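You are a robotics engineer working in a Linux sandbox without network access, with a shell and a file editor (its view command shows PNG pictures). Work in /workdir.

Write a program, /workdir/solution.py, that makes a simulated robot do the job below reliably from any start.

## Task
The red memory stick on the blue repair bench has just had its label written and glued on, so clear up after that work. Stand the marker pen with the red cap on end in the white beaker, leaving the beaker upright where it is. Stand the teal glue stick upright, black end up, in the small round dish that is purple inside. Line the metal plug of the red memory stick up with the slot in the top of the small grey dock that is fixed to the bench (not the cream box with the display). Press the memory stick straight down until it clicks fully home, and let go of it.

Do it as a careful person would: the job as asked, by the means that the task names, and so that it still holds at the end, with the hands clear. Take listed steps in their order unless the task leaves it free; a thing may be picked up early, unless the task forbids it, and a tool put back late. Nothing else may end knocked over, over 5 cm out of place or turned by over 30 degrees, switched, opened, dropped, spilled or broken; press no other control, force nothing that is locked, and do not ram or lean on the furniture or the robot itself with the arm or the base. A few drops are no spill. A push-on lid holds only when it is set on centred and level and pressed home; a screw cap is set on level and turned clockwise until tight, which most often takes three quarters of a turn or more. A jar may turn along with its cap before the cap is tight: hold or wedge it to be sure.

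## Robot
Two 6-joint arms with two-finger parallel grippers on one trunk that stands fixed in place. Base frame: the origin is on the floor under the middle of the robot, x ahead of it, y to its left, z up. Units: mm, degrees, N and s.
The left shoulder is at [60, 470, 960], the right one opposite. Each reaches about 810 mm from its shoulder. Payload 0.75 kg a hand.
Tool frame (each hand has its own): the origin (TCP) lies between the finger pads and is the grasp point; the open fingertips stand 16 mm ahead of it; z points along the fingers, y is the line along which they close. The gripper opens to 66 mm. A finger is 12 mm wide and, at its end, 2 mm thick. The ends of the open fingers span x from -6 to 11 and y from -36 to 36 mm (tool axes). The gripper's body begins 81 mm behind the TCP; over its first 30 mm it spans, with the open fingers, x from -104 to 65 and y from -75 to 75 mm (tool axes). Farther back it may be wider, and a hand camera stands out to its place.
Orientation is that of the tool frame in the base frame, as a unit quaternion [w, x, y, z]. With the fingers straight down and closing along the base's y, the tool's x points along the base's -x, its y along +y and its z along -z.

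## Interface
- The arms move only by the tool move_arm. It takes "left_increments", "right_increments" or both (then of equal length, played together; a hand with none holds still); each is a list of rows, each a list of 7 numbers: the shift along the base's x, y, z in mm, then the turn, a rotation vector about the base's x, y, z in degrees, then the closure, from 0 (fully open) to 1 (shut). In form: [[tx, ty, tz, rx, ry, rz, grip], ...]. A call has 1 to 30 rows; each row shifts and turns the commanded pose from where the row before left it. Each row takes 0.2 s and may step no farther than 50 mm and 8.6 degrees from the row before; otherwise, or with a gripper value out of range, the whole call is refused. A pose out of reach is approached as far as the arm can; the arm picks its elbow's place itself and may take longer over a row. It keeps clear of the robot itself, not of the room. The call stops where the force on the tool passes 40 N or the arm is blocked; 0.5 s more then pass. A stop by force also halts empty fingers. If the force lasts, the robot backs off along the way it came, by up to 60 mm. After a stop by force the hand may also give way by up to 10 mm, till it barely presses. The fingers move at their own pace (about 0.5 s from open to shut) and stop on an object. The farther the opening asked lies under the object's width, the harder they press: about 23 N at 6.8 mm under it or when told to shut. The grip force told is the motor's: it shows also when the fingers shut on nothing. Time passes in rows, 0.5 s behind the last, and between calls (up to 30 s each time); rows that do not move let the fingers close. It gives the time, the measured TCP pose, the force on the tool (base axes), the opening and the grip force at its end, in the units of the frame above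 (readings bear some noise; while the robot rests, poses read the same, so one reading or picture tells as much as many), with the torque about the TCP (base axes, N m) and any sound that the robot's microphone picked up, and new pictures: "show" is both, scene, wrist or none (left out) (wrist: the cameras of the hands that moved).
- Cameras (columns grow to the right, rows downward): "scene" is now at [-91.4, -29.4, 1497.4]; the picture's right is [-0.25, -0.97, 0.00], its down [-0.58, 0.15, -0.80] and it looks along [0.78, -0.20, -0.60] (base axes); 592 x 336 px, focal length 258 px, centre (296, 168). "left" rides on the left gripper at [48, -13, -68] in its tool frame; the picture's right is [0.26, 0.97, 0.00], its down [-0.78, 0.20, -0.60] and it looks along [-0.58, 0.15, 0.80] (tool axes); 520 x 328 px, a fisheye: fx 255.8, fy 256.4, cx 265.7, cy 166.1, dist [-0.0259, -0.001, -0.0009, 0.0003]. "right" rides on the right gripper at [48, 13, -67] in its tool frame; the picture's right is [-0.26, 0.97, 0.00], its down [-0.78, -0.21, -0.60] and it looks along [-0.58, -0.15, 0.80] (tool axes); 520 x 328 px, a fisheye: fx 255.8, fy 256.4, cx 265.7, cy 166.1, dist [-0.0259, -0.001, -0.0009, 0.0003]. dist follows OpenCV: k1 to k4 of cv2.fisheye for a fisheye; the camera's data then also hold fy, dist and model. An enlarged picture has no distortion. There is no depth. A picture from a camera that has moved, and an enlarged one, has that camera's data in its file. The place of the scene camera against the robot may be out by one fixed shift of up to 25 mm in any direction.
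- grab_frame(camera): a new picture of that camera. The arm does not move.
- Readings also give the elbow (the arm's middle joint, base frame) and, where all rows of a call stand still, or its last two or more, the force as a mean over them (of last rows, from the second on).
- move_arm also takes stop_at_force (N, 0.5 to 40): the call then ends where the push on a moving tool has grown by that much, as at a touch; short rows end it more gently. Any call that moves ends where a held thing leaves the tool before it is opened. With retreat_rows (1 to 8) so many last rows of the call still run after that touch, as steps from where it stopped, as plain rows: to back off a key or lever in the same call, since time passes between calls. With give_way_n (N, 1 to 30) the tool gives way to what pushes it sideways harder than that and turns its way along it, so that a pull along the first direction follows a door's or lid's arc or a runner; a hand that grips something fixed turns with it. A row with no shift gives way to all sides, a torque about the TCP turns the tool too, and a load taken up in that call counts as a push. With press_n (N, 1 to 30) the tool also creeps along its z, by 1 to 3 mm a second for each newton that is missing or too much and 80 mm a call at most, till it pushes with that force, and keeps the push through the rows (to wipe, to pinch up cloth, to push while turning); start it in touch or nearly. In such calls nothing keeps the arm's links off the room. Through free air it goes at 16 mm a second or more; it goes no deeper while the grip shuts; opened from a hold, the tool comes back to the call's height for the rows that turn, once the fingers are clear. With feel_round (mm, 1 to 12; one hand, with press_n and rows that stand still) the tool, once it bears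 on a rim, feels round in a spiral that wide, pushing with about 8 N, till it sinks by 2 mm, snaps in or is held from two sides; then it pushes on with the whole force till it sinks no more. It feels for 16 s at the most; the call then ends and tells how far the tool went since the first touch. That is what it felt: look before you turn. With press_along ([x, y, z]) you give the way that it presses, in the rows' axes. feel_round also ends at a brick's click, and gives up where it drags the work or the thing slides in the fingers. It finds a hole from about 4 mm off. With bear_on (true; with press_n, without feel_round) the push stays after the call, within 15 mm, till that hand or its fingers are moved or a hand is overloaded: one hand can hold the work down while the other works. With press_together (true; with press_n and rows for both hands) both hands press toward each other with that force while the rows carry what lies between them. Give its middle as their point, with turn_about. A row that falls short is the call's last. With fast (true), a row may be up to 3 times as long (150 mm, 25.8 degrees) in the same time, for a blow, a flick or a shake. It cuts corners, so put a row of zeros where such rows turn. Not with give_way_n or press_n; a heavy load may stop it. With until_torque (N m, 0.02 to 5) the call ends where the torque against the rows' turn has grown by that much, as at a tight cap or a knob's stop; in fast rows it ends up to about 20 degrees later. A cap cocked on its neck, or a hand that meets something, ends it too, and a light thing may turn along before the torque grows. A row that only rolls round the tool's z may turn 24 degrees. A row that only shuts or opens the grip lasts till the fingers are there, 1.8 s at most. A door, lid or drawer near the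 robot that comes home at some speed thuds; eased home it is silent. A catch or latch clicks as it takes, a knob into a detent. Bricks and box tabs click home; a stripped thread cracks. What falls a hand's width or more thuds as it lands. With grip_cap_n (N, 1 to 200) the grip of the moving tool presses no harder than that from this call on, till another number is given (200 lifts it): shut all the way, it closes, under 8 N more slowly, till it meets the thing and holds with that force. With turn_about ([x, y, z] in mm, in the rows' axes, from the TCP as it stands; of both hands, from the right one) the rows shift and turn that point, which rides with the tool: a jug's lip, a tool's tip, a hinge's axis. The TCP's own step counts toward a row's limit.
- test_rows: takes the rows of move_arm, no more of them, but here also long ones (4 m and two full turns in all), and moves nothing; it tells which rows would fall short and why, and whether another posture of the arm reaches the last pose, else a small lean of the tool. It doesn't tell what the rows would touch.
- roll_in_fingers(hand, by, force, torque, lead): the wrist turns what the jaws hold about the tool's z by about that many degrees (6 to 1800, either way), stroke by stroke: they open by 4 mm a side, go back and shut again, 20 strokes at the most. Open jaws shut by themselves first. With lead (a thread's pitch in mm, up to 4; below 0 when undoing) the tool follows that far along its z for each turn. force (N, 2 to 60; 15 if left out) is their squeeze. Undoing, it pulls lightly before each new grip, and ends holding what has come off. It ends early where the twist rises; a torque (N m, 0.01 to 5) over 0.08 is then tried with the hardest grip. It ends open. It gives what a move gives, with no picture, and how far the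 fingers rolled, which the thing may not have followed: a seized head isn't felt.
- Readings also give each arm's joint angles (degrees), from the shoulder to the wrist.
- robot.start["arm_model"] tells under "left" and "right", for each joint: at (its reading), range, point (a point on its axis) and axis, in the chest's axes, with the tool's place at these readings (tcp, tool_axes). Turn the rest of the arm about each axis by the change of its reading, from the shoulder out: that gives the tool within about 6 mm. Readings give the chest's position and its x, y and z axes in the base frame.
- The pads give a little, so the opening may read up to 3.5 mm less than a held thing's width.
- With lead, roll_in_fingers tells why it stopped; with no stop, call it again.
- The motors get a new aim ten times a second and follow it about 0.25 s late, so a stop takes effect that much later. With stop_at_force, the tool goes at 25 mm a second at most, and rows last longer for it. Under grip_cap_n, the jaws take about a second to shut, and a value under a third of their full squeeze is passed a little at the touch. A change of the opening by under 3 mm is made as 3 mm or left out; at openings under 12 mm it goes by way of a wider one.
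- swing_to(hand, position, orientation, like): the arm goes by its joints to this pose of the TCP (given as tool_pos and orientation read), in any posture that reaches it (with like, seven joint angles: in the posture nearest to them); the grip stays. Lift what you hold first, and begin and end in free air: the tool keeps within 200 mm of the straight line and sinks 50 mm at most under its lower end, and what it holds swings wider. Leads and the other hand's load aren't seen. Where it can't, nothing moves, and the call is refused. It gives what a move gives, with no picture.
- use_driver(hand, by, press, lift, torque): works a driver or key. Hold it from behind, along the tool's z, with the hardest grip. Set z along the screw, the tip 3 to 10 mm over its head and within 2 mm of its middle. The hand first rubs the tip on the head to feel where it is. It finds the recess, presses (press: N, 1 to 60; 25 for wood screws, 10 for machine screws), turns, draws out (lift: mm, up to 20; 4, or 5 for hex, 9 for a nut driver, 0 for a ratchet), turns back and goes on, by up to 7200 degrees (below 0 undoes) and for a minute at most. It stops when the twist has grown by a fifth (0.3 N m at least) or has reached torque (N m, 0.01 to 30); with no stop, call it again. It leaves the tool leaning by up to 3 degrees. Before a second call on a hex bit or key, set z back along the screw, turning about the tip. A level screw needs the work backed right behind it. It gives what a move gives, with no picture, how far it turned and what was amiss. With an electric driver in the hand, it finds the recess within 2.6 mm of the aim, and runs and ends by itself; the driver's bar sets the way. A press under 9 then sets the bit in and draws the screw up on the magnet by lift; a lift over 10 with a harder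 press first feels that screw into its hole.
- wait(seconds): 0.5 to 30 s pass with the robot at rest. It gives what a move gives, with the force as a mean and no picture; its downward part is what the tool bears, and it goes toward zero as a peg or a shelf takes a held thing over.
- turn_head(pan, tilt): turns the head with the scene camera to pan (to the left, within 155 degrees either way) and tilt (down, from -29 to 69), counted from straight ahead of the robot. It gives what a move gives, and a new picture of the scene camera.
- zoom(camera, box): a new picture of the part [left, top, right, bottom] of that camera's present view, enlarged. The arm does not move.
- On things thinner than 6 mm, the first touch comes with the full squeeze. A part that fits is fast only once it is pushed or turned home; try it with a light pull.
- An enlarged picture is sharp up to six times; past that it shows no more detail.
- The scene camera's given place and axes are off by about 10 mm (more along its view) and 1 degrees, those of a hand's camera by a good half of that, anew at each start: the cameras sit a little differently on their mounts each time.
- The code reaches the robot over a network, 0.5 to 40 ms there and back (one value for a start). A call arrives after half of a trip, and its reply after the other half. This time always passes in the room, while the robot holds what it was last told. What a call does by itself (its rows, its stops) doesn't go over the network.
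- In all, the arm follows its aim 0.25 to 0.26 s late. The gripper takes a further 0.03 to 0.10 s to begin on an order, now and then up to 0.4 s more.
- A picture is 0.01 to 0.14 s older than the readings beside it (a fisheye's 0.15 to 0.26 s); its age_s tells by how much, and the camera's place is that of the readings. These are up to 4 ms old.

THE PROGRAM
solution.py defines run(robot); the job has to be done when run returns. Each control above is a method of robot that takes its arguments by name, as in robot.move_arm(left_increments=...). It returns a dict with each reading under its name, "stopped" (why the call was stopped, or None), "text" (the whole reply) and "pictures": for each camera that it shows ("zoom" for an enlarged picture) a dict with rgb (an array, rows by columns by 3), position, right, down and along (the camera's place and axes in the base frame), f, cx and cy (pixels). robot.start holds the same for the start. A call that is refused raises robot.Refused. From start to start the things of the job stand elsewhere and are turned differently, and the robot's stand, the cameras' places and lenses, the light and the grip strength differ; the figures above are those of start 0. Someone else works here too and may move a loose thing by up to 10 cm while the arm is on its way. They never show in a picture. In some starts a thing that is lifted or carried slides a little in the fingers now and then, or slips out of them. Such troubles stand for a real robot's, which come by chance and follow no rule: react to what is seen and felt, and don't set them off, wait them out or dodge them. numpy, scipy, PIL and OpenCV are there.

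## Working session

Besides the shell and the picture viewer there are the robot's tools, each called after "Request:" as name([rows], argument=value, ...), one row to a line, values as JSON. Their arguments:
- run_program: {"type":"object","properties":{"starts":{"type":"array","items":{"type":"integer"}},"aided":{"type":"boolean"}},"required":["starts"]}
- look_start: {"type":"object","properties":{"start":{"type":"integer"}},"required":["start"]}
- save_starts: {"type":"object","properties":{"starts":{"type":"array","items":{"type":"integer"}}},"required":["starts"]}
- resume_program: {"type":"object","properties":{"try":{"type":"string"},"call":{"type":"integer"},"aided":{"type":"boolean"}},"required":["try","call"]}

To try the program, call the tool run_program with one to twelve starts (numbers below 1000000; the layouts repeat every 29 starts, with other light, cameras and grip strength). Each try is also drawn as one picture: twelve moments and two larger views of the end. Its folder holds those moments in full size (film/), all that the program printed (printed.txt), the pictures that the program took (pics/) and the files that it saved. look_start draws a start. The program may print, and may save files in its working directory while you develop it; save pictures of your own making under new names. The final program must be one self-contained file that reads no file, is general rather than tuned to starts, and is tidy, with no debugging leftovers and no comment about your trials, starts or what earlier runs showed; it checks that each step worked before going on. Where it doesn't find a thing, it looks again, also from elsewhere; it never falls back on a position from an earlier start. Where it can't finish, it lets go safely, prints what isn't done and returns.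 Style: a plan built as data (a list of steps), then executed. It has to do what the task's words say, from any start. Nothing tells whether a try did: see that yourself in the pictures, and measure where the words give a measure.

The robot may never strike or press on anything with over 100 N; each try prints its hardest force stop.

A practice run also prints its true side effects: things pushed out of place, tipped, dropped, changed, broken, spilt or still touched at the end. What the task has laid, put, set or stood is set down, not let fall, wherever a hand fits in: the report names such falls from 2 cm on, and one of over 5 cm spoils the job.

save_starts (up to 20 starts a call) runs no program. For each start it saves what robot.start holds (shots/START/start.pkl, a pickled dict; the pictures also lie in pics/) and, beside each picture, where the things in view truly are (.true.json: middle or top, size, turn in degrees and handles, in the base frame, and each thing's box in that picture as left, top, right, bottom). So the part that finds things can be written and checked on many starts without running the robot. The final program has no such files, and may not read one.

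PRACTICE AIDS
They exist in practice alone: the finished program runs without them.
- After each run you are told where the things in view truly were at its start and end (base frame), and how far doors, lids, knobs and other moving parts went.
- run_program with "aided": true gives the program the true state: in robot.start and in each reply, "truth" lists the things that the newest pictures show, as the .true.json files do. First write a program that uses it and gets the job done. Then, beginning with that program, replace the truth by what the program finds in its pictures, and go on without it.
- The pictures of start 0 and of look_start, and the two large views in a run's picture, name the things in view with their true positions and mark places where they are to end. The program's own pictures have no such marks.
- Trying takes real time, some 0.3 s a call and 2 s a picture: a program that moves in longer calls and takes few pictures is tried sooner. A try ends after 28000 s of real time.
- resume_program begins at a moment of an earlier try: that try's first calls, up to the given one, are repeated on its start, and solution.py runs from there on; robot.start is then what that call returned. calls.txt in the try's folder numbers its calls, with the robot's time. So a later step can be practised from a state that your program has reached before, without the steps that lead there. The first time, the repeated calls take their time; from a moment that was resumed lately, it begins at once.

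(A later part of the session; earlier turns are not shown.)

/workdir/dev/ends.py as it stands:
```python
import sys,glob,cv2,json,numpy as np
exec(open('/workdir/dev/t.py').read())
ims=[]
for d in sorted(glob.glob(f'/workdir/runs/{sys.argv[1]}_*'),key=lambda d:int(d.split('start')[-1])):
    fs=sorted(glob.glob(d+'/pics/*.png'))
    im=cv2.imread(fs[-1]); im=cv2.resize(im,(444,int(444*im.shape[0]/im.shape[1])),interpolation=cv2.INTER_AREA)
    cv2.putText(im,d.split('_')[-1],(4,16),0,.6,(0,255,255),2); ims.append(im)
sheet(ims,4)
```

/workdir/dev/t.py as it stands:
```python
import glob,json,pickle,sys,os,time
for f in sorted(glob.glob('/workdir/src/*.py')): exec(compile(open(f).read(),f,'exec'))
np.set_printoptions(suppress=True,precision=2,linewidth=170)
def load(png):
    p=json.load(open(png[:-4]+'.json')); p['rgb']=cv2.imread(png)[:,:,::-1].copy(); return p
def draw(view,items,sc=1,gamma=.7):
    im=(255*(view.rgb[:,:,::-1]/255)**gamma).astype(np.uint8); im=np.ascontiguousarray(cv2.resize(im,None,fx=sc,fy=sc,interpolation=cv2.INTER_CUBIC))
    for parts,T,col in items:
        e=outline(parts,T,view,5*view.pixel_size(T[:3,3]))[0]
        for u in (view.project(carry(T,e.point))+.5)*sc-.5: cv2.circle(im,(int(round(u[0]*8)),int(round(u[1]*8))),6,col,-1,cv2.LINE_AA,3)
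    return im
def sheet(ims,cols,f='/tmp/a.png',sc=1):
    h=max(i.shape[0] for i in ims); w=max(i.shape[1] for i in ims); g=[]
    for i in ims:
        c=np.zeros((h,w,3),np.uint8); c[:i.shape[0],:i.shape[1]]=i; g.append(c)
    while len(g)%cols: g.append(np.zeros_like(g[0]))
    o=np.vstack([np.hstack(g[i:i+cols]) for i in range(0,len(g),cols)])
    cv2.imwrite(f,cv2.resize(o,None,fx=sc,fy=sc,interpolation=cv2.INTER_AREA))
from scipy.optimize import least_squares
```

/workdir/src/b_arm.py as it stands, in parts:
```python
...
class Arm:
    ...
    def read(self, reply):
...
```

Request:
run_program(starts=[301,302,303,304,305,306,307,308,309,310,311,312])

```text
start 301: the program ran to its end; ended at 231 s after 156 calls; force stops 0; side effects: none; picture: runs/055_start301/film.png
truly, at the start (base frame, mm): marker pen middle [479.0, -91.0, 909.0], turned -24.0 degrees; rinsing beaker middle [657.0, -207.0, 960.0], turned 42.0 degrees; bed glue dauber middle [489.0, 110.0, 949.0], turned 40.0 degrees; glue dish middle [572.0, 2.0, 906.0], turned -171.0 degrees; memory stick dock middle [587.0, 92.0, 915.0], turned -135.0 degrees
truly, at the end (base frame, mm): marker pen middle [655.0, -208.0, 971.0], turned 40.0 degrees; rinsing beaker middle [657.0, -207.0, 960.0], turned 42.0 degrees; bed glue dauber middle [572.0, 7.0, 952.0], turned -5.0 degrees; glue dish middle [572.0, 2.0, 906.0], turned -171.0 degrees; memory stick dock middle [587.0, 92.0, 915.0], turned -135.0 degrees
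truly, parts that move: writer copy button slides from 0 (shut) to 3 (open) mm: -0 at the start, -0 to -0 on the way, -0 at the end; writer file dial turns from 0 (shut) to 120 (open) degrees: 0 at the start, 0 to 0 on the way, 0 at the end; laptop power button slides from 0 (shut) to 2 (open) mm: -0 at the start, -0 to -0 on the way, -0 at the end
Done: stand the marker pen in the beaker
Done: stand the glue stick in the dish
Done: press the memory stick into the dock

start 302: the program ran to its end; ended at 209 s after 140 calls; force stops 0; side effects: none; picture: runs/055_start302/film.png
truly, at the start (base frame, mm): marker pen middle [488.0, -86.0, 909.0], turned -17.0 degrees; rinsing beaker middle [677.0, -238.0, 960.0], turned 47.0 degrees; bed glue dauber middle [515.0, 196.0, 949.0], turned -66.0 degrees; glue dish middle [616.0, 83.0, 906.0], turned -176.0 degrees; memory stick dock middle [552.0, 127.0, 915.0], turned -135.0 degrees; first aid cabinet door middle [429.0, -642.0, 1530.0], turned to 0.0 degrees (shut 0.0, open 105.0)
truly, at the end (base frame, mm): marker pen middle [674.0, -237.0, 971.0], turned 42.0 degrees; rinsing beaker middle [677.0, -238.0, 960.0], turned 47.0 degrees; bed glue dauber middle [617.0, 83.0, 952.0], turned -141.0 degrees; glue dish middle [616.0, 83.0, 906.0], turned -176.0 degrees; memory stick dock middle [552.0, 127.0, 915.0], turned -135.0 degrees
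truly, parts that move: first aid cabinet door turns from 0 (shut) to 105 (open) degrees: 0 at the start, 0 to 0 on the way, 0 at the end; writer copy button slides from 0 (shut) to 3 (open) mm: -0 at the start, -0 to -0 on the way, -0 at the end; writer file dial turns from 0 (shut) to 120 (open) degrees: 0 at the start, 0 to 0 on the way, 0 at the end; laptop lid turns from 0 (shut) to 125 (open) degrees: 108.1 at the start, 108.1 to 108.1 on the way, 108.1 at the end; laptop power button slides from 0 (shut) to 2 (open) mm: -0 at the start, -0 to -0 on the way, -0 at the end
Done: stand the marker pen in the beaker
Done: stand the glue stick in the dish
Done: press the memory stick into the dock

start 303: the program ran to its end; ended at 216 s after 138 calls; force stops 0; side effects: none; picture: runs/055_start303/film.png
truly, at the start (base frame, mm): marker pen middle [472.0, -45.0, 909.0], turned 154.0 degrees; rinsing beaker middle [635.0, -197.0, 960.0], turned -62.0 degrees; bed glue dauber middle [473.0, 73.0, 949.0], turned -80.0 degrees; glue dish middle [602.0, 78.0, 906.0], turned -145.0 degrees; memory stick dock middle [552.0, 127.0, 915.0], turned -135.0 degrees; first aid cabinet door middle [429.0, -642.0, 1530.0], turned to 0.0 degrees (shut 0.0, open 105.0)
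truly, at the end (base frame, mm): marker pen middle [632.0, -197.0, 971.0], turned 22.0 degrees; rinsing beaker middle [635.0, -197.0, 960.0], turned -62.0 degrees; bed glue dauber middle [602.0, 78.0, 952.0], turned -79.0 degrees; glue dish middle [602.0, 78.0, 906.0], turned -145.0 degrees; memory stick dock middle [552.0, 127.0, 915.0], turned -135.0 degrees
truly, parts that move: first aid cabinet door turns from 0 (shut) to 105 (open) degrees: 0 at the start, 0 to 0 on the way, 0 at the end; writer file dial turns from 0 (shut) to 120 (open) degrees: 0 at the start, 0 to 0 on the way, 0 at the end; writer copy button slides from 0 (shut) to 3 (open) mm: -0 at the start, -0 to -0 on the way, -0 at the end; laptop power button slides from 0 (shut) to 2 (open) mm: -0 at the start, -0 to -0 on the way, -0 at the end
Done: stand the marker pen in the beaker
Done: stand the glue stick in the dish
Done: press the memory stick into the dock

start 304: the program ran to its end; ended at 379 s after 235 calls; force stops 0; side effects: none; picture: runs/055_start304/film.png
truly, at the start (base frame, mm): marker pen middle [488.0, -64.0, 909.0], turned 135.0 degrees; rinsing beaker middle [623.0, -193.0, 960.0], turned 31.0 degrees; bed glue dauber middle [529.0, 174.0, 949.0], turned -158.0 degrees; glue dish middle [501.0, 35.0, 906.0], turned 158.0 degrees; memory stick dock middle [552.0, 127.0, 915.0], turned -135.0 degrees; first aid cabinet door middle [429.0, -642.0, 1530.0], turned to 0.0 degrees (shut 0.0, open 105.0)
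truly, at the end (base frame, mm): marker pen middle [621.0, -192.0, 971.0], turned -73.0 degrees; rinsing beaker middle [623.0, -193.0, 960.0], turned 31.0 degrees; bed glue dauber middle [499.0, 36.0, 952.0], turned -173.0 degrees; glue dish middle [501.0, 35.0, 906.0], turned 158.0 degrees; memory stick dock middle [552.0, 127.0, 915.0], turned -135.0 degrees
truly, parts that move: first aid cabinet door turns from 0 (shut) to 105 (open) degrees: 0 at the start, 0 to 0 on the way, 0 at the end; writer file dial turns from 0 (shut) to 120 (open) degrees: 0 at the start, 0 to 0 on the way, 0 at the end; writer copy button slides from 0 (shut) to 3 (open) mm: -0 at the start, -0 to -0 on the way, -0 at the end; laptop power button slides from 0 (shut) to 2 (open) mm: -0 at the start, -0 to -0 on the way, -0 at the end
Trouble: the right arm was stopped in row 6 (right hand): the held thing left the tool; the commanded pose is now the measured one
Done: stand the marker pen in the beaker
Done: stand the glue stick in the dish
Done: press the memory stick into the dock

start 305: the program ran to its end; ended at 208 s after 140 calls; force stops 0; side effects: none; picture: runs/055_start305/film.png
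truly, at the start (base frame, mm): marker pen middle [447.0, -58.0, 909.0], turned 133.0 degrees; rinsing beaker middle [651.0, -202.0, 960.0], turned -147.0 degrees; bed glue dauber middle [477.0, 94.0, 949.0], turned 64.0 degrees; glue dish middle [527.0, 37.0, 906.0], turned 24.0 degrees; memory stick dock middle [552.0, 127.0, 915.0], turned -135.0 degrees; first aid cabinet door middle [429.0, -642.0, 1530.0], turned to 0.0 degrees (shut 0.0, open 105.0)
truly, at the end (base frame, mm): marker pen middle [650.0, -199.0, 971.0], turned -4.0 degrees; rinsing beaker middle [651.0, -202.0, 960.0], turned -147.0 degrees; bed glue dauber middle [525.0, 37.0, 952.0], turned 63.0 degrees; glue dish middle [527.0, 37.0, 906.0], turned 24.0 degrees; memory stick dock middle [552.0, 127.0, 915.0], turned -135.0 degrees
truly, parts that move: first aid cabinet door turns from 0 (shut) to 105 (open) degrees: 0 at the start, 0 to 0 on the way, 0 at the end; writer file dial turns from 0 (shut) to 120 (open) degrees: 0 at the start, 0 to 0 on the way, 0 at the end; writer copy button slides from 0 (shut) to 3 (open) mm: -0 at the start, -0 to -0 on the way, -0 at the end; laptop power button slides from 0 (shut) to 2 (open) mm: -0 at the start, -0 to -0 on the way, -0 at the end
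Done: stand the marker pen in the beaker
Done: stand the glue stick in the dish
Done: press the memory stick into the dock

start 306: the program ran to its end; ended at 196 s after 136 calls; force stops 0; side effects: none; picture: runs/055_start306/film.png
truly, at the start (base frame, mm): marker pen middle [542.0, -122.0, 909.0], turned 95.0 degrees; rinsing beaker middle [661.0, -238.0, 960.0], turned 66.0 degrees; bed glue dauber middle [445.0, 98.0, 949.0], turned 94.0 degrees; glue dish middle [506.0, 18.0, 906.0], turned -171.0 degrees; memory stick dock middle [552.0, 127.0, 915.0], turned -135.0 degrees; first aid cabinet door middle [429.0, -642.0, 1530.0], turned to 0.0 degrees (shut 0.0, open 105.0)
truly, at the end (base frame, mm): rinsing beaker middle [661.0, -238.0, 960.0], turned 66.0 degrees; bed glue dauber middle [504.0, 20.0, 952.0], turned 99.0 degrees; glue dish middle [506.0, 18.0, 906.0], turned -171.0 degrees; memory stick dock middle [552.0, 127.0, 915.0], turned -135.0 degrees
truly, parts that move: first aid cabinet door turns from 0 (shut) to 105 (open) degrees: 0 at the start, 0 to 0 on the way, 0 at the end; writer file dial turns from 0 (shut) to 120 (open) degrees: 0 at the start, 0 to 0 on the way, 0 at the end; writer copy button slides from 0 (shut) to 3 (open) mm: -0 at the start, -0 to -0 on the way, -0 at the end; laptop power button slides from 0 (shut) to 2 (open) mm: -0 at the start, -0 to -0 on the way, -0 at the end
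Done: stand the marker pen in the beaker
Done: stand the glue stick in the dish
Done: press the memory stick into the dock

start 307: the program ran to its end; ended at 201 s after 144 calls; force stops 0; side effects: none; picture: runs/055_start307/film.png
truly, at the start (base frame, mm): marker pen middle [482.0, -35.0, 909.0], turned -47.0 degrees; rinsing beaker middle [665.0, -215.0, 960.0], turned 136.0 degrees; bed glue dauber middle [576.0, 95.0, 949.0], turned -154.0 degrees; glue dish middle [511.0, 26.0, 906.0], turned -136.0 degrees; memory stick dock middle [552.0, 127.0, 915.0], turned -135.0 degrees
truly, at the end (base frame, mm): marker pen middle [661.0, -215.0, 971.0], turned -14.0 degrees; rinsing beaker middle [665.0, -215.0, 960.0], turned 136.0 degrees; bed glue dauber middle [510.0, 28.0, 952.0], turned -154.0 degrees; glue dish middle [511.0, 26.0, 906.0], turned -136.0 degrees; memory stick dock middle [552.0, 127.0, 915.0], turned -135.0 degrees
truly, parts that move: writer file dial turns from 0 (shut) to 120 (open) degrees: 0 at the start, 0 to 0 on the way, 0 at the end; writer copy button slides from 0 (shut) to 3 (open) mm: -0 at the start, -0 to -0 on the way, -0 at the end; laptop power button slides from 0 (shut) to 2 (open) mm: -0 at the start, -0 to -0 on the way, -0 at the end
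Done: stand the marker pen in the beaker
Done: stand the glue stick in the dish
Done: press the memory stick into the dock

start 308: the program ran to its end; ended at 201 s after 138 calls; force stops 0; side effects: none; picture: runs/055_start308/film.png
truly, at the start (base frame, mm): marker pen middle [466.0, -74.0, 909.0], turned -27.0 degrees; rinsing beaker middle [616.0, -194.0, 960.0], turned 157.0 degrees; bed glue dauber middle [488.0, 109.0, 949.0], turned -127.0 degrees; glue dish middle [585.0, 49.0, 906.0], turned 25.0 degrees; memory stick dock middle [552.0, 127.0, 915.0], turned -135.0 degrees; first aid cabinet door middle [429.0, -642.0, 1530.0], turned to 0.0 degrees (shut 0.0, open 105.0)
truly, at the end (base frame, mm): marker pen middle [614.0, -195.0, 971.0], turned 42.0 degrees; rinsing beaker middle [616.0, -194.0, 960.0], turned 157.0 degrees; bed glue dauber middle [585.0, 49.0, 952.0], turned 173.0 degrees; glue dish middle [585.0, 49.0, 906.0], turned 25.0 degrees; memory stick dock middle [552.0, 127.0, 915.0], turned -135.0 degrees
truly, parts that move: first aid cabinet door turns from 0 (shut) to 105 (open) degrees: 0 at the start, 0 to 0 on the way, 0 at the end; writer file dial turns from 0 (shut) to 120 (open) degrees: 0 at the start, 0 to 0 on the way, 0 at the end; writer copy button slides from 0 (shut) to 3 (open) mm: -0 at the start, -0 to -0 on the way, -0 at the end; laptop power button slides from 0 (shut) to 2 (open) mm: -0 at the start, -0 to -0 on the way, -0 at the end
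Done: stand the marker pen in the beaker
Done: stand the glue stick in the dish
Done: press the memory stick into the dock

start 309: the program ran to its end; ended at 264 s after 173 calls; force stops 0; side effects: none; picture: runs/055_start309/film.png
truly, at the start (base frame, mm): marker pen middle [505.0, -124.0, 909.0], turned -58.0 degrees; rinsing beaker middle [637.0, -204.0, 960.0], turned 58.0 degrees; bed glue dauber middle [450.0, 129.0, 949.0], turned 7.0 degrees; glue dish middle [510.0, 64.0, 908.0], turned 67.0 degrees; memory stick dock middle [552.0, 127.0, 915.0], turned -135.0 degrees; first aid cabinet door middle [429.0, -642.0, 1530.0], turned to 0.0 degrees (shut 0.0, open 105.0)
truly, at the end (base frame, mm): marker pen middle [636.0, -204.0, 971.0], turned 10.0 degrees; rinsing beaker middle [637.0, -204.0, 960.0], turned 58.0 degrees; bed glue dauber middle [508.0, 63.0, 953.0], turned 6.0 degrees; glue dish middle [510.0, 64.0, 908.0], turned 67.0 degrees; memory stick dock middle [552.0, 127.0, 915.0], turned -135.0 degrees
truly, parts that move: first aid cabinet door turns from 0 (shut) to 105 (open) degrees: 0 at the start, 0 to 0 on the way, 0 at the end; writer file dial turns from 0 (shut) to 120 (open) degrees: 0 at the start, 0 to 0 on the way, 0 at the end; writer copy button slides from 0 (shut) to 3 (open) mm: -0 at the start, -0 to -0 on the way, -0 at the end; laptop power button slides from 0 (shut) to 2 (open) mm: -0 at the start, -0 to -0 on the way, -0 at the end
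Done: stand the marker pen in the beaker
Done: stand the glue stick in the dish
Done: press the memory stick into the dock

start 310: the program ran to its end; ended at 197 s after 138 calls; force stops 0; side effects: none; picture: runs/055_start310/film.png
truly, at the start (base frame, mm): marker pen middle [529.0, -129.0, 909.0], turned 132.0 degrees; rinsing beaker middle [685.0, -231.0, 960.0], turned 123.0 degrees; bed glue dauber middle [518.0, 171.0, 949.0], turned -52.0 degrees; glue dish middle [550.0, 47.0, 906.0], turned 170.0 degrees; memory stick dock middle [552.0, 127.0, 915.0], turned -135.0 degrees; first aid cabinet door middle [429.0, -642.0, 1530.0], turned to 0.0 degrees (shut 0.0, open 105.0)
truly, at the end (base frame, mm): marker pen middle [685.0, -234.0, 971.0], turned 50.0 degrees; rinsing beaker middle [685.0, -231.0, 960.0], turned 123.0 degrees; bed glue dauber middle [550.0, 47.0, 952.0], turned -52.0 degrees; glue dish middle [550.0, 47.0, 906.0], turned 170.0 degrees; memory stick dock middle [552.0, 127.0, 915.0], turned -135.0 degrees
truly, parts that move: first aid cabinet door turns from 0 (shut) to 105 (open) degrees: 0 at the start, 0 to 0 on the way, 0 at the end; writer file dial turns from 0 (shut) to 120 (open) degrees: 0 at the start, 0 to 0 on the way, 0 at the end; writer copy button slides from 0 (shut) to 3 (open) mm: -0 at the start, -0 to -0 on the way, -0 at the end; laptop power button slides from 0 (shut) to 2 (open) mm: -0 at the start, -0 to -0 on the way, -0 at the end
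Done: stand the marker pen in the beaker
Done: stand the glue stick in the dish
Done: press the memory stick into the dock

start 311: the program ran to its end; ended at 311 s after 250 calls; force stops 0; side effects: none; picture: runs/055_start311/film.png
truly, at the start (base frame, mm): marker pen middle [530.0, -16.0, 909.0], turned -57.0 degrees; rinsing beaker middle [657.0, -159.0, 960.0], turned 164.0 degrees; bed glue dauber middle [536.0, 163.0, 949.0], turned -80.0 degrees; glue dish middle [610.0, 74.0, 906.0], turned -179.0 degrees; memory stick dock middle [587.0, 163.0, 915.0], turned -135.0 degrees; first aid cabinet door middle [464.0, -606.0, 1530.0], turned to 0.0 degrees (shut 0.0, open 105.0)
truly, at the end (base frame, mm): marker pen middle [642.0, -167.0, 970.0], turned 40.0 degrees; rinsing beaker middle [657.0, -159.0, 960.0], turned 164.0 degrees; bed glue dauber middle [609.0, 72.0, 952.0], turned -96.0 degrees; glue dish middle [610.0, 74.0, 906.0], turned -179.0 degrees; memory stick dock middle [587.0, 163.0, 915.0], turned -135.0 degrees
truly, parts that move: first aid cabinet door turns from 0 (shut) to 105 (open) degrees: 0 at the start, 0 to 0 on the way, 0 at the end; writer file dial turns from 0 (shut) to 120 (open) degrees: 0 at the start, 0 to 0 on the way, 0 at the end; writer copy button slides from 0 (shut) to 3 (open) mm: -0 at the start, -0 to -0 on the way, -0 at the end; laptop power button slides from 0 (shut) to 2 (open) mm: -0 at the start, -0 to -0 on the way, -0 at the end
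Done: stand the marker pen in the beaker
Done: stand the glue stick in the dish
Done: press the memory stick into the dock

start 312: the program ran to its end; ended at 304 s after 232 calls; force stops 0; side effects: none; picture: runs/055_start312/film.png
truly, at the start (base frame, mm): marker pen middle [330.0, 84.0, 909.0], turned 106.0 degrees; rinsing beaker middle [493.0, -63.0, 960.0], turned -116.0 degrees; bed glue dauber middle [235.0, 211.0, 949.0], turned -179.0 degrees; glue dish middle [466.0, 234.0, 906.0], turned -112.0 degrees; memory stick dock middle [410.0, 269.0, 915.0], turned -135.0 degrees; memory stick middle [276.0, 191.0, 904.0], turned 135.0 degrees; writer copy button middle [511.0, 151.0, 944.0], slid to -0.0 (shut 0.0, open 3.0); writer file dial middle [555.0, 194.0, 950.0], turned to 0.0 degrees (shut 0.0, open 120.0); timing belt middle [566.0, 438.0, 903.0], turned -133.0 degrees
truly, at the end (base frame, mm): marker pen middle [488.0, -59.0, 971.0], turned 34.0 degrees; rinsing beaker middle [493.0, -63.0, 960.0], turned -116.0 degrees; bed glue dauber middle [466.0, 233.0, 952.0], turned -163.0 degrees; glue dish middle [466.0, 234.0, 906.0], turned -112.0 degrees; memory stick dock middle [410.0, 269.0, 915.0], turned -135.0 degrees; memory stick middle [410.0, 269.0, 946.0], turned 44.0 degrees; writer file dial middle [555.0, 194.0, 950.0], turned to 0.0 degrees (shut 0.0, open 120.0); writer copy button middle [511.0, 151.0, 944.0], slid to -0.0 (shut 0.0, open 3.0); timing belt middle [566.0, 438.0, 903.0], turned -133.0 degrees
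truly, parts that move: writer copy button slides from 0 (shut) to 3 (open) mm: -0 at the start, -0 to -0 on the way, -0 at the end; writer file dial turns from 0 (shut) to 120 (open) degrees: 0 at the start, 0 to 0 on the way, 0 at the end; laptop power button slides from 0 (shut) to 2 (open) mm: -0 at the start, -0 to -0 on the way, -0 at the end; first aid cabinet door turns from 0 (shut) to 105 (open) degrees: 0 at the start, 0 to 0 on the way, 0 at the end
Trouble: the right arm was stopped in row 6 (right hand): the held thing left the tool; the commanded pose is now the measured one
Done: stand the marker pen in the beaker
Done: stand the glue stick in the dish
Done: press the memory stick into the dock
```

```bash
cd /workdir; python3 dev/ends.py 055; cp /tmp/a.png /tmp/ends.png; python3 - <<'E'
import cv2,glob,numpy as np
exec(open('/workdir/dev/t.py').read())
ims=[]
for d in sorted(glob.glob('/workdir/runs/055_*')):
    f=sorted(glob.glob(d+'/pics/*.png'))[-6]
    im=cv2.imread(f); im=cv2.resize(im,(380,int(380*im.shape[0]/im.shape[1])),interpolation=cv2.INTER_AREA)
    cv2.putText(im,d.split('_')[-1],(4,16),0,.6,(0,255,255),2); ims.append(im)
sheet(ims,4)
E
```

```text
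(no output)
```

View /tmp/ends.png

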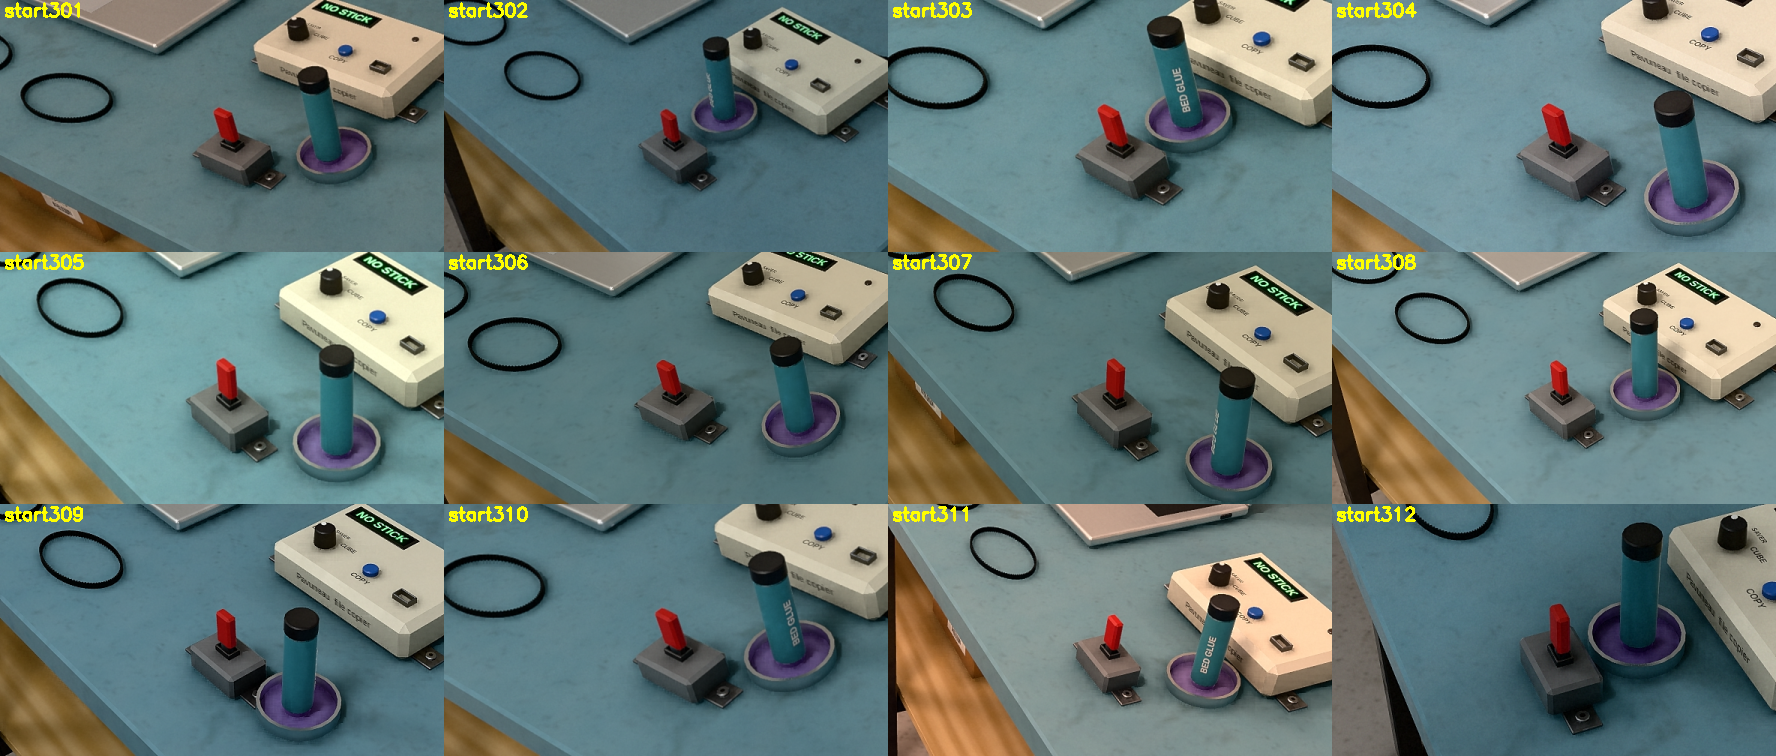

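View /tmp/a.png

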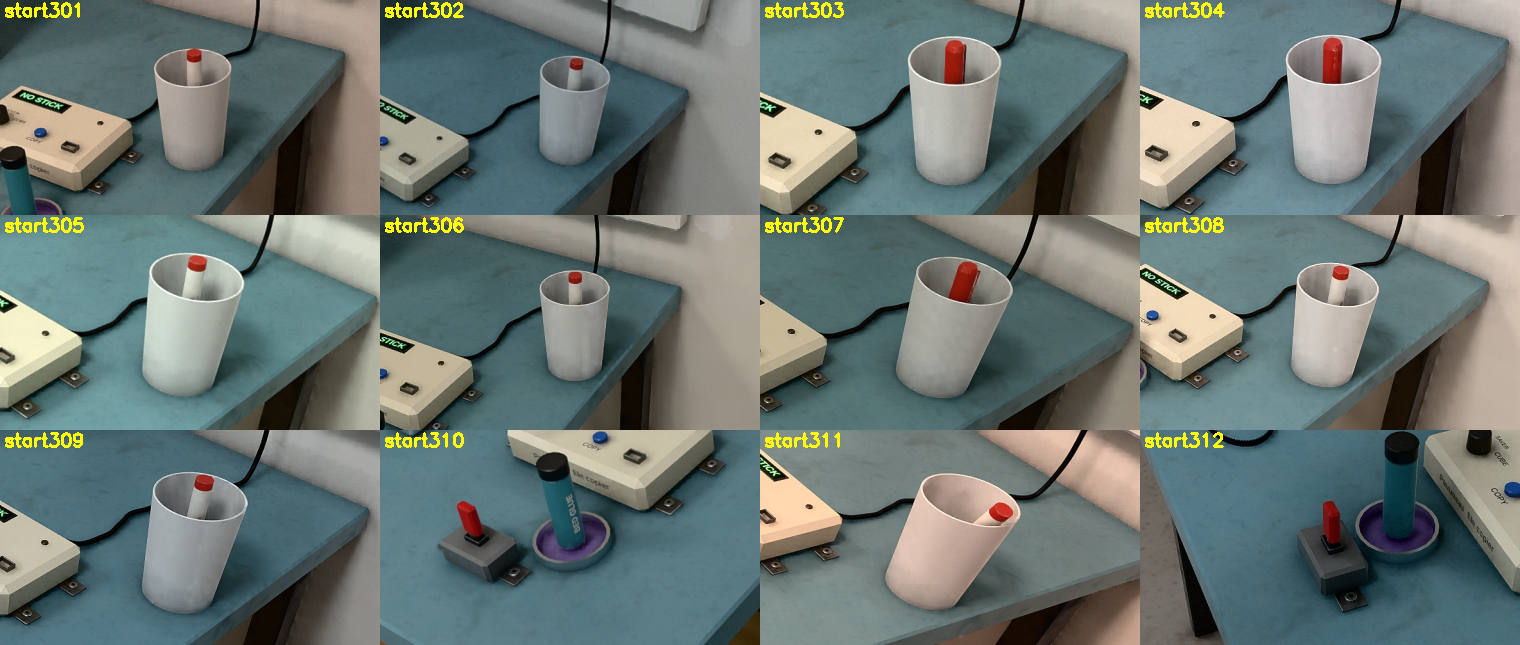

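```bash
cd /workdir; md5sum solution.py runs/055_start312/solution.py runs/047_start124/solution.py; python3 -m py_compile solution.py && echo compiles; grep -nE "open\(|pickle|imwrite|imread|truth|import os|import time" solution.py; grep -n "print(" solution.py; cat runs/047_*/printed.txt runs/055_*/printed.txt | sed -E 's/row [0-9]+/row N/' | sort | uniq -c; grep -l "left the tool" runs/047_*/printed.txt runs/055_*/printed.txt | wc -l
```

```text
b62bc34268c13a752485d66d75e43782  solution.py
b62bc34268c13a752485d66d75e43782  runs/055_start312/solution.py
b62bc34268c13a752485d66d75e43782  runs/047_start124/solution.py
compiles
1493:            print(f"Trouble: {trouble}")
1579:            print(f"Trouble: {trouble}")
1581:        print(f"{'Done' if state == DONE else 'Not done'}: {step.words}")
     24 Done: press the memory stick into the dock
     24 Done: stand the glue stick in the dish
     24 Done: stand the marker pen in the beaker
      3 Trouble: the left arm was stopped in row N (left hand): the held thing left the tool; the commanded pose is now the measured one
      2 Trouble: the memory stick cannot be brought to its place as it is held
      5 Trouble: the right arm was stopped in row N (right hand): the held thing left the tool; the commanded pose is now the measured one
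6
```

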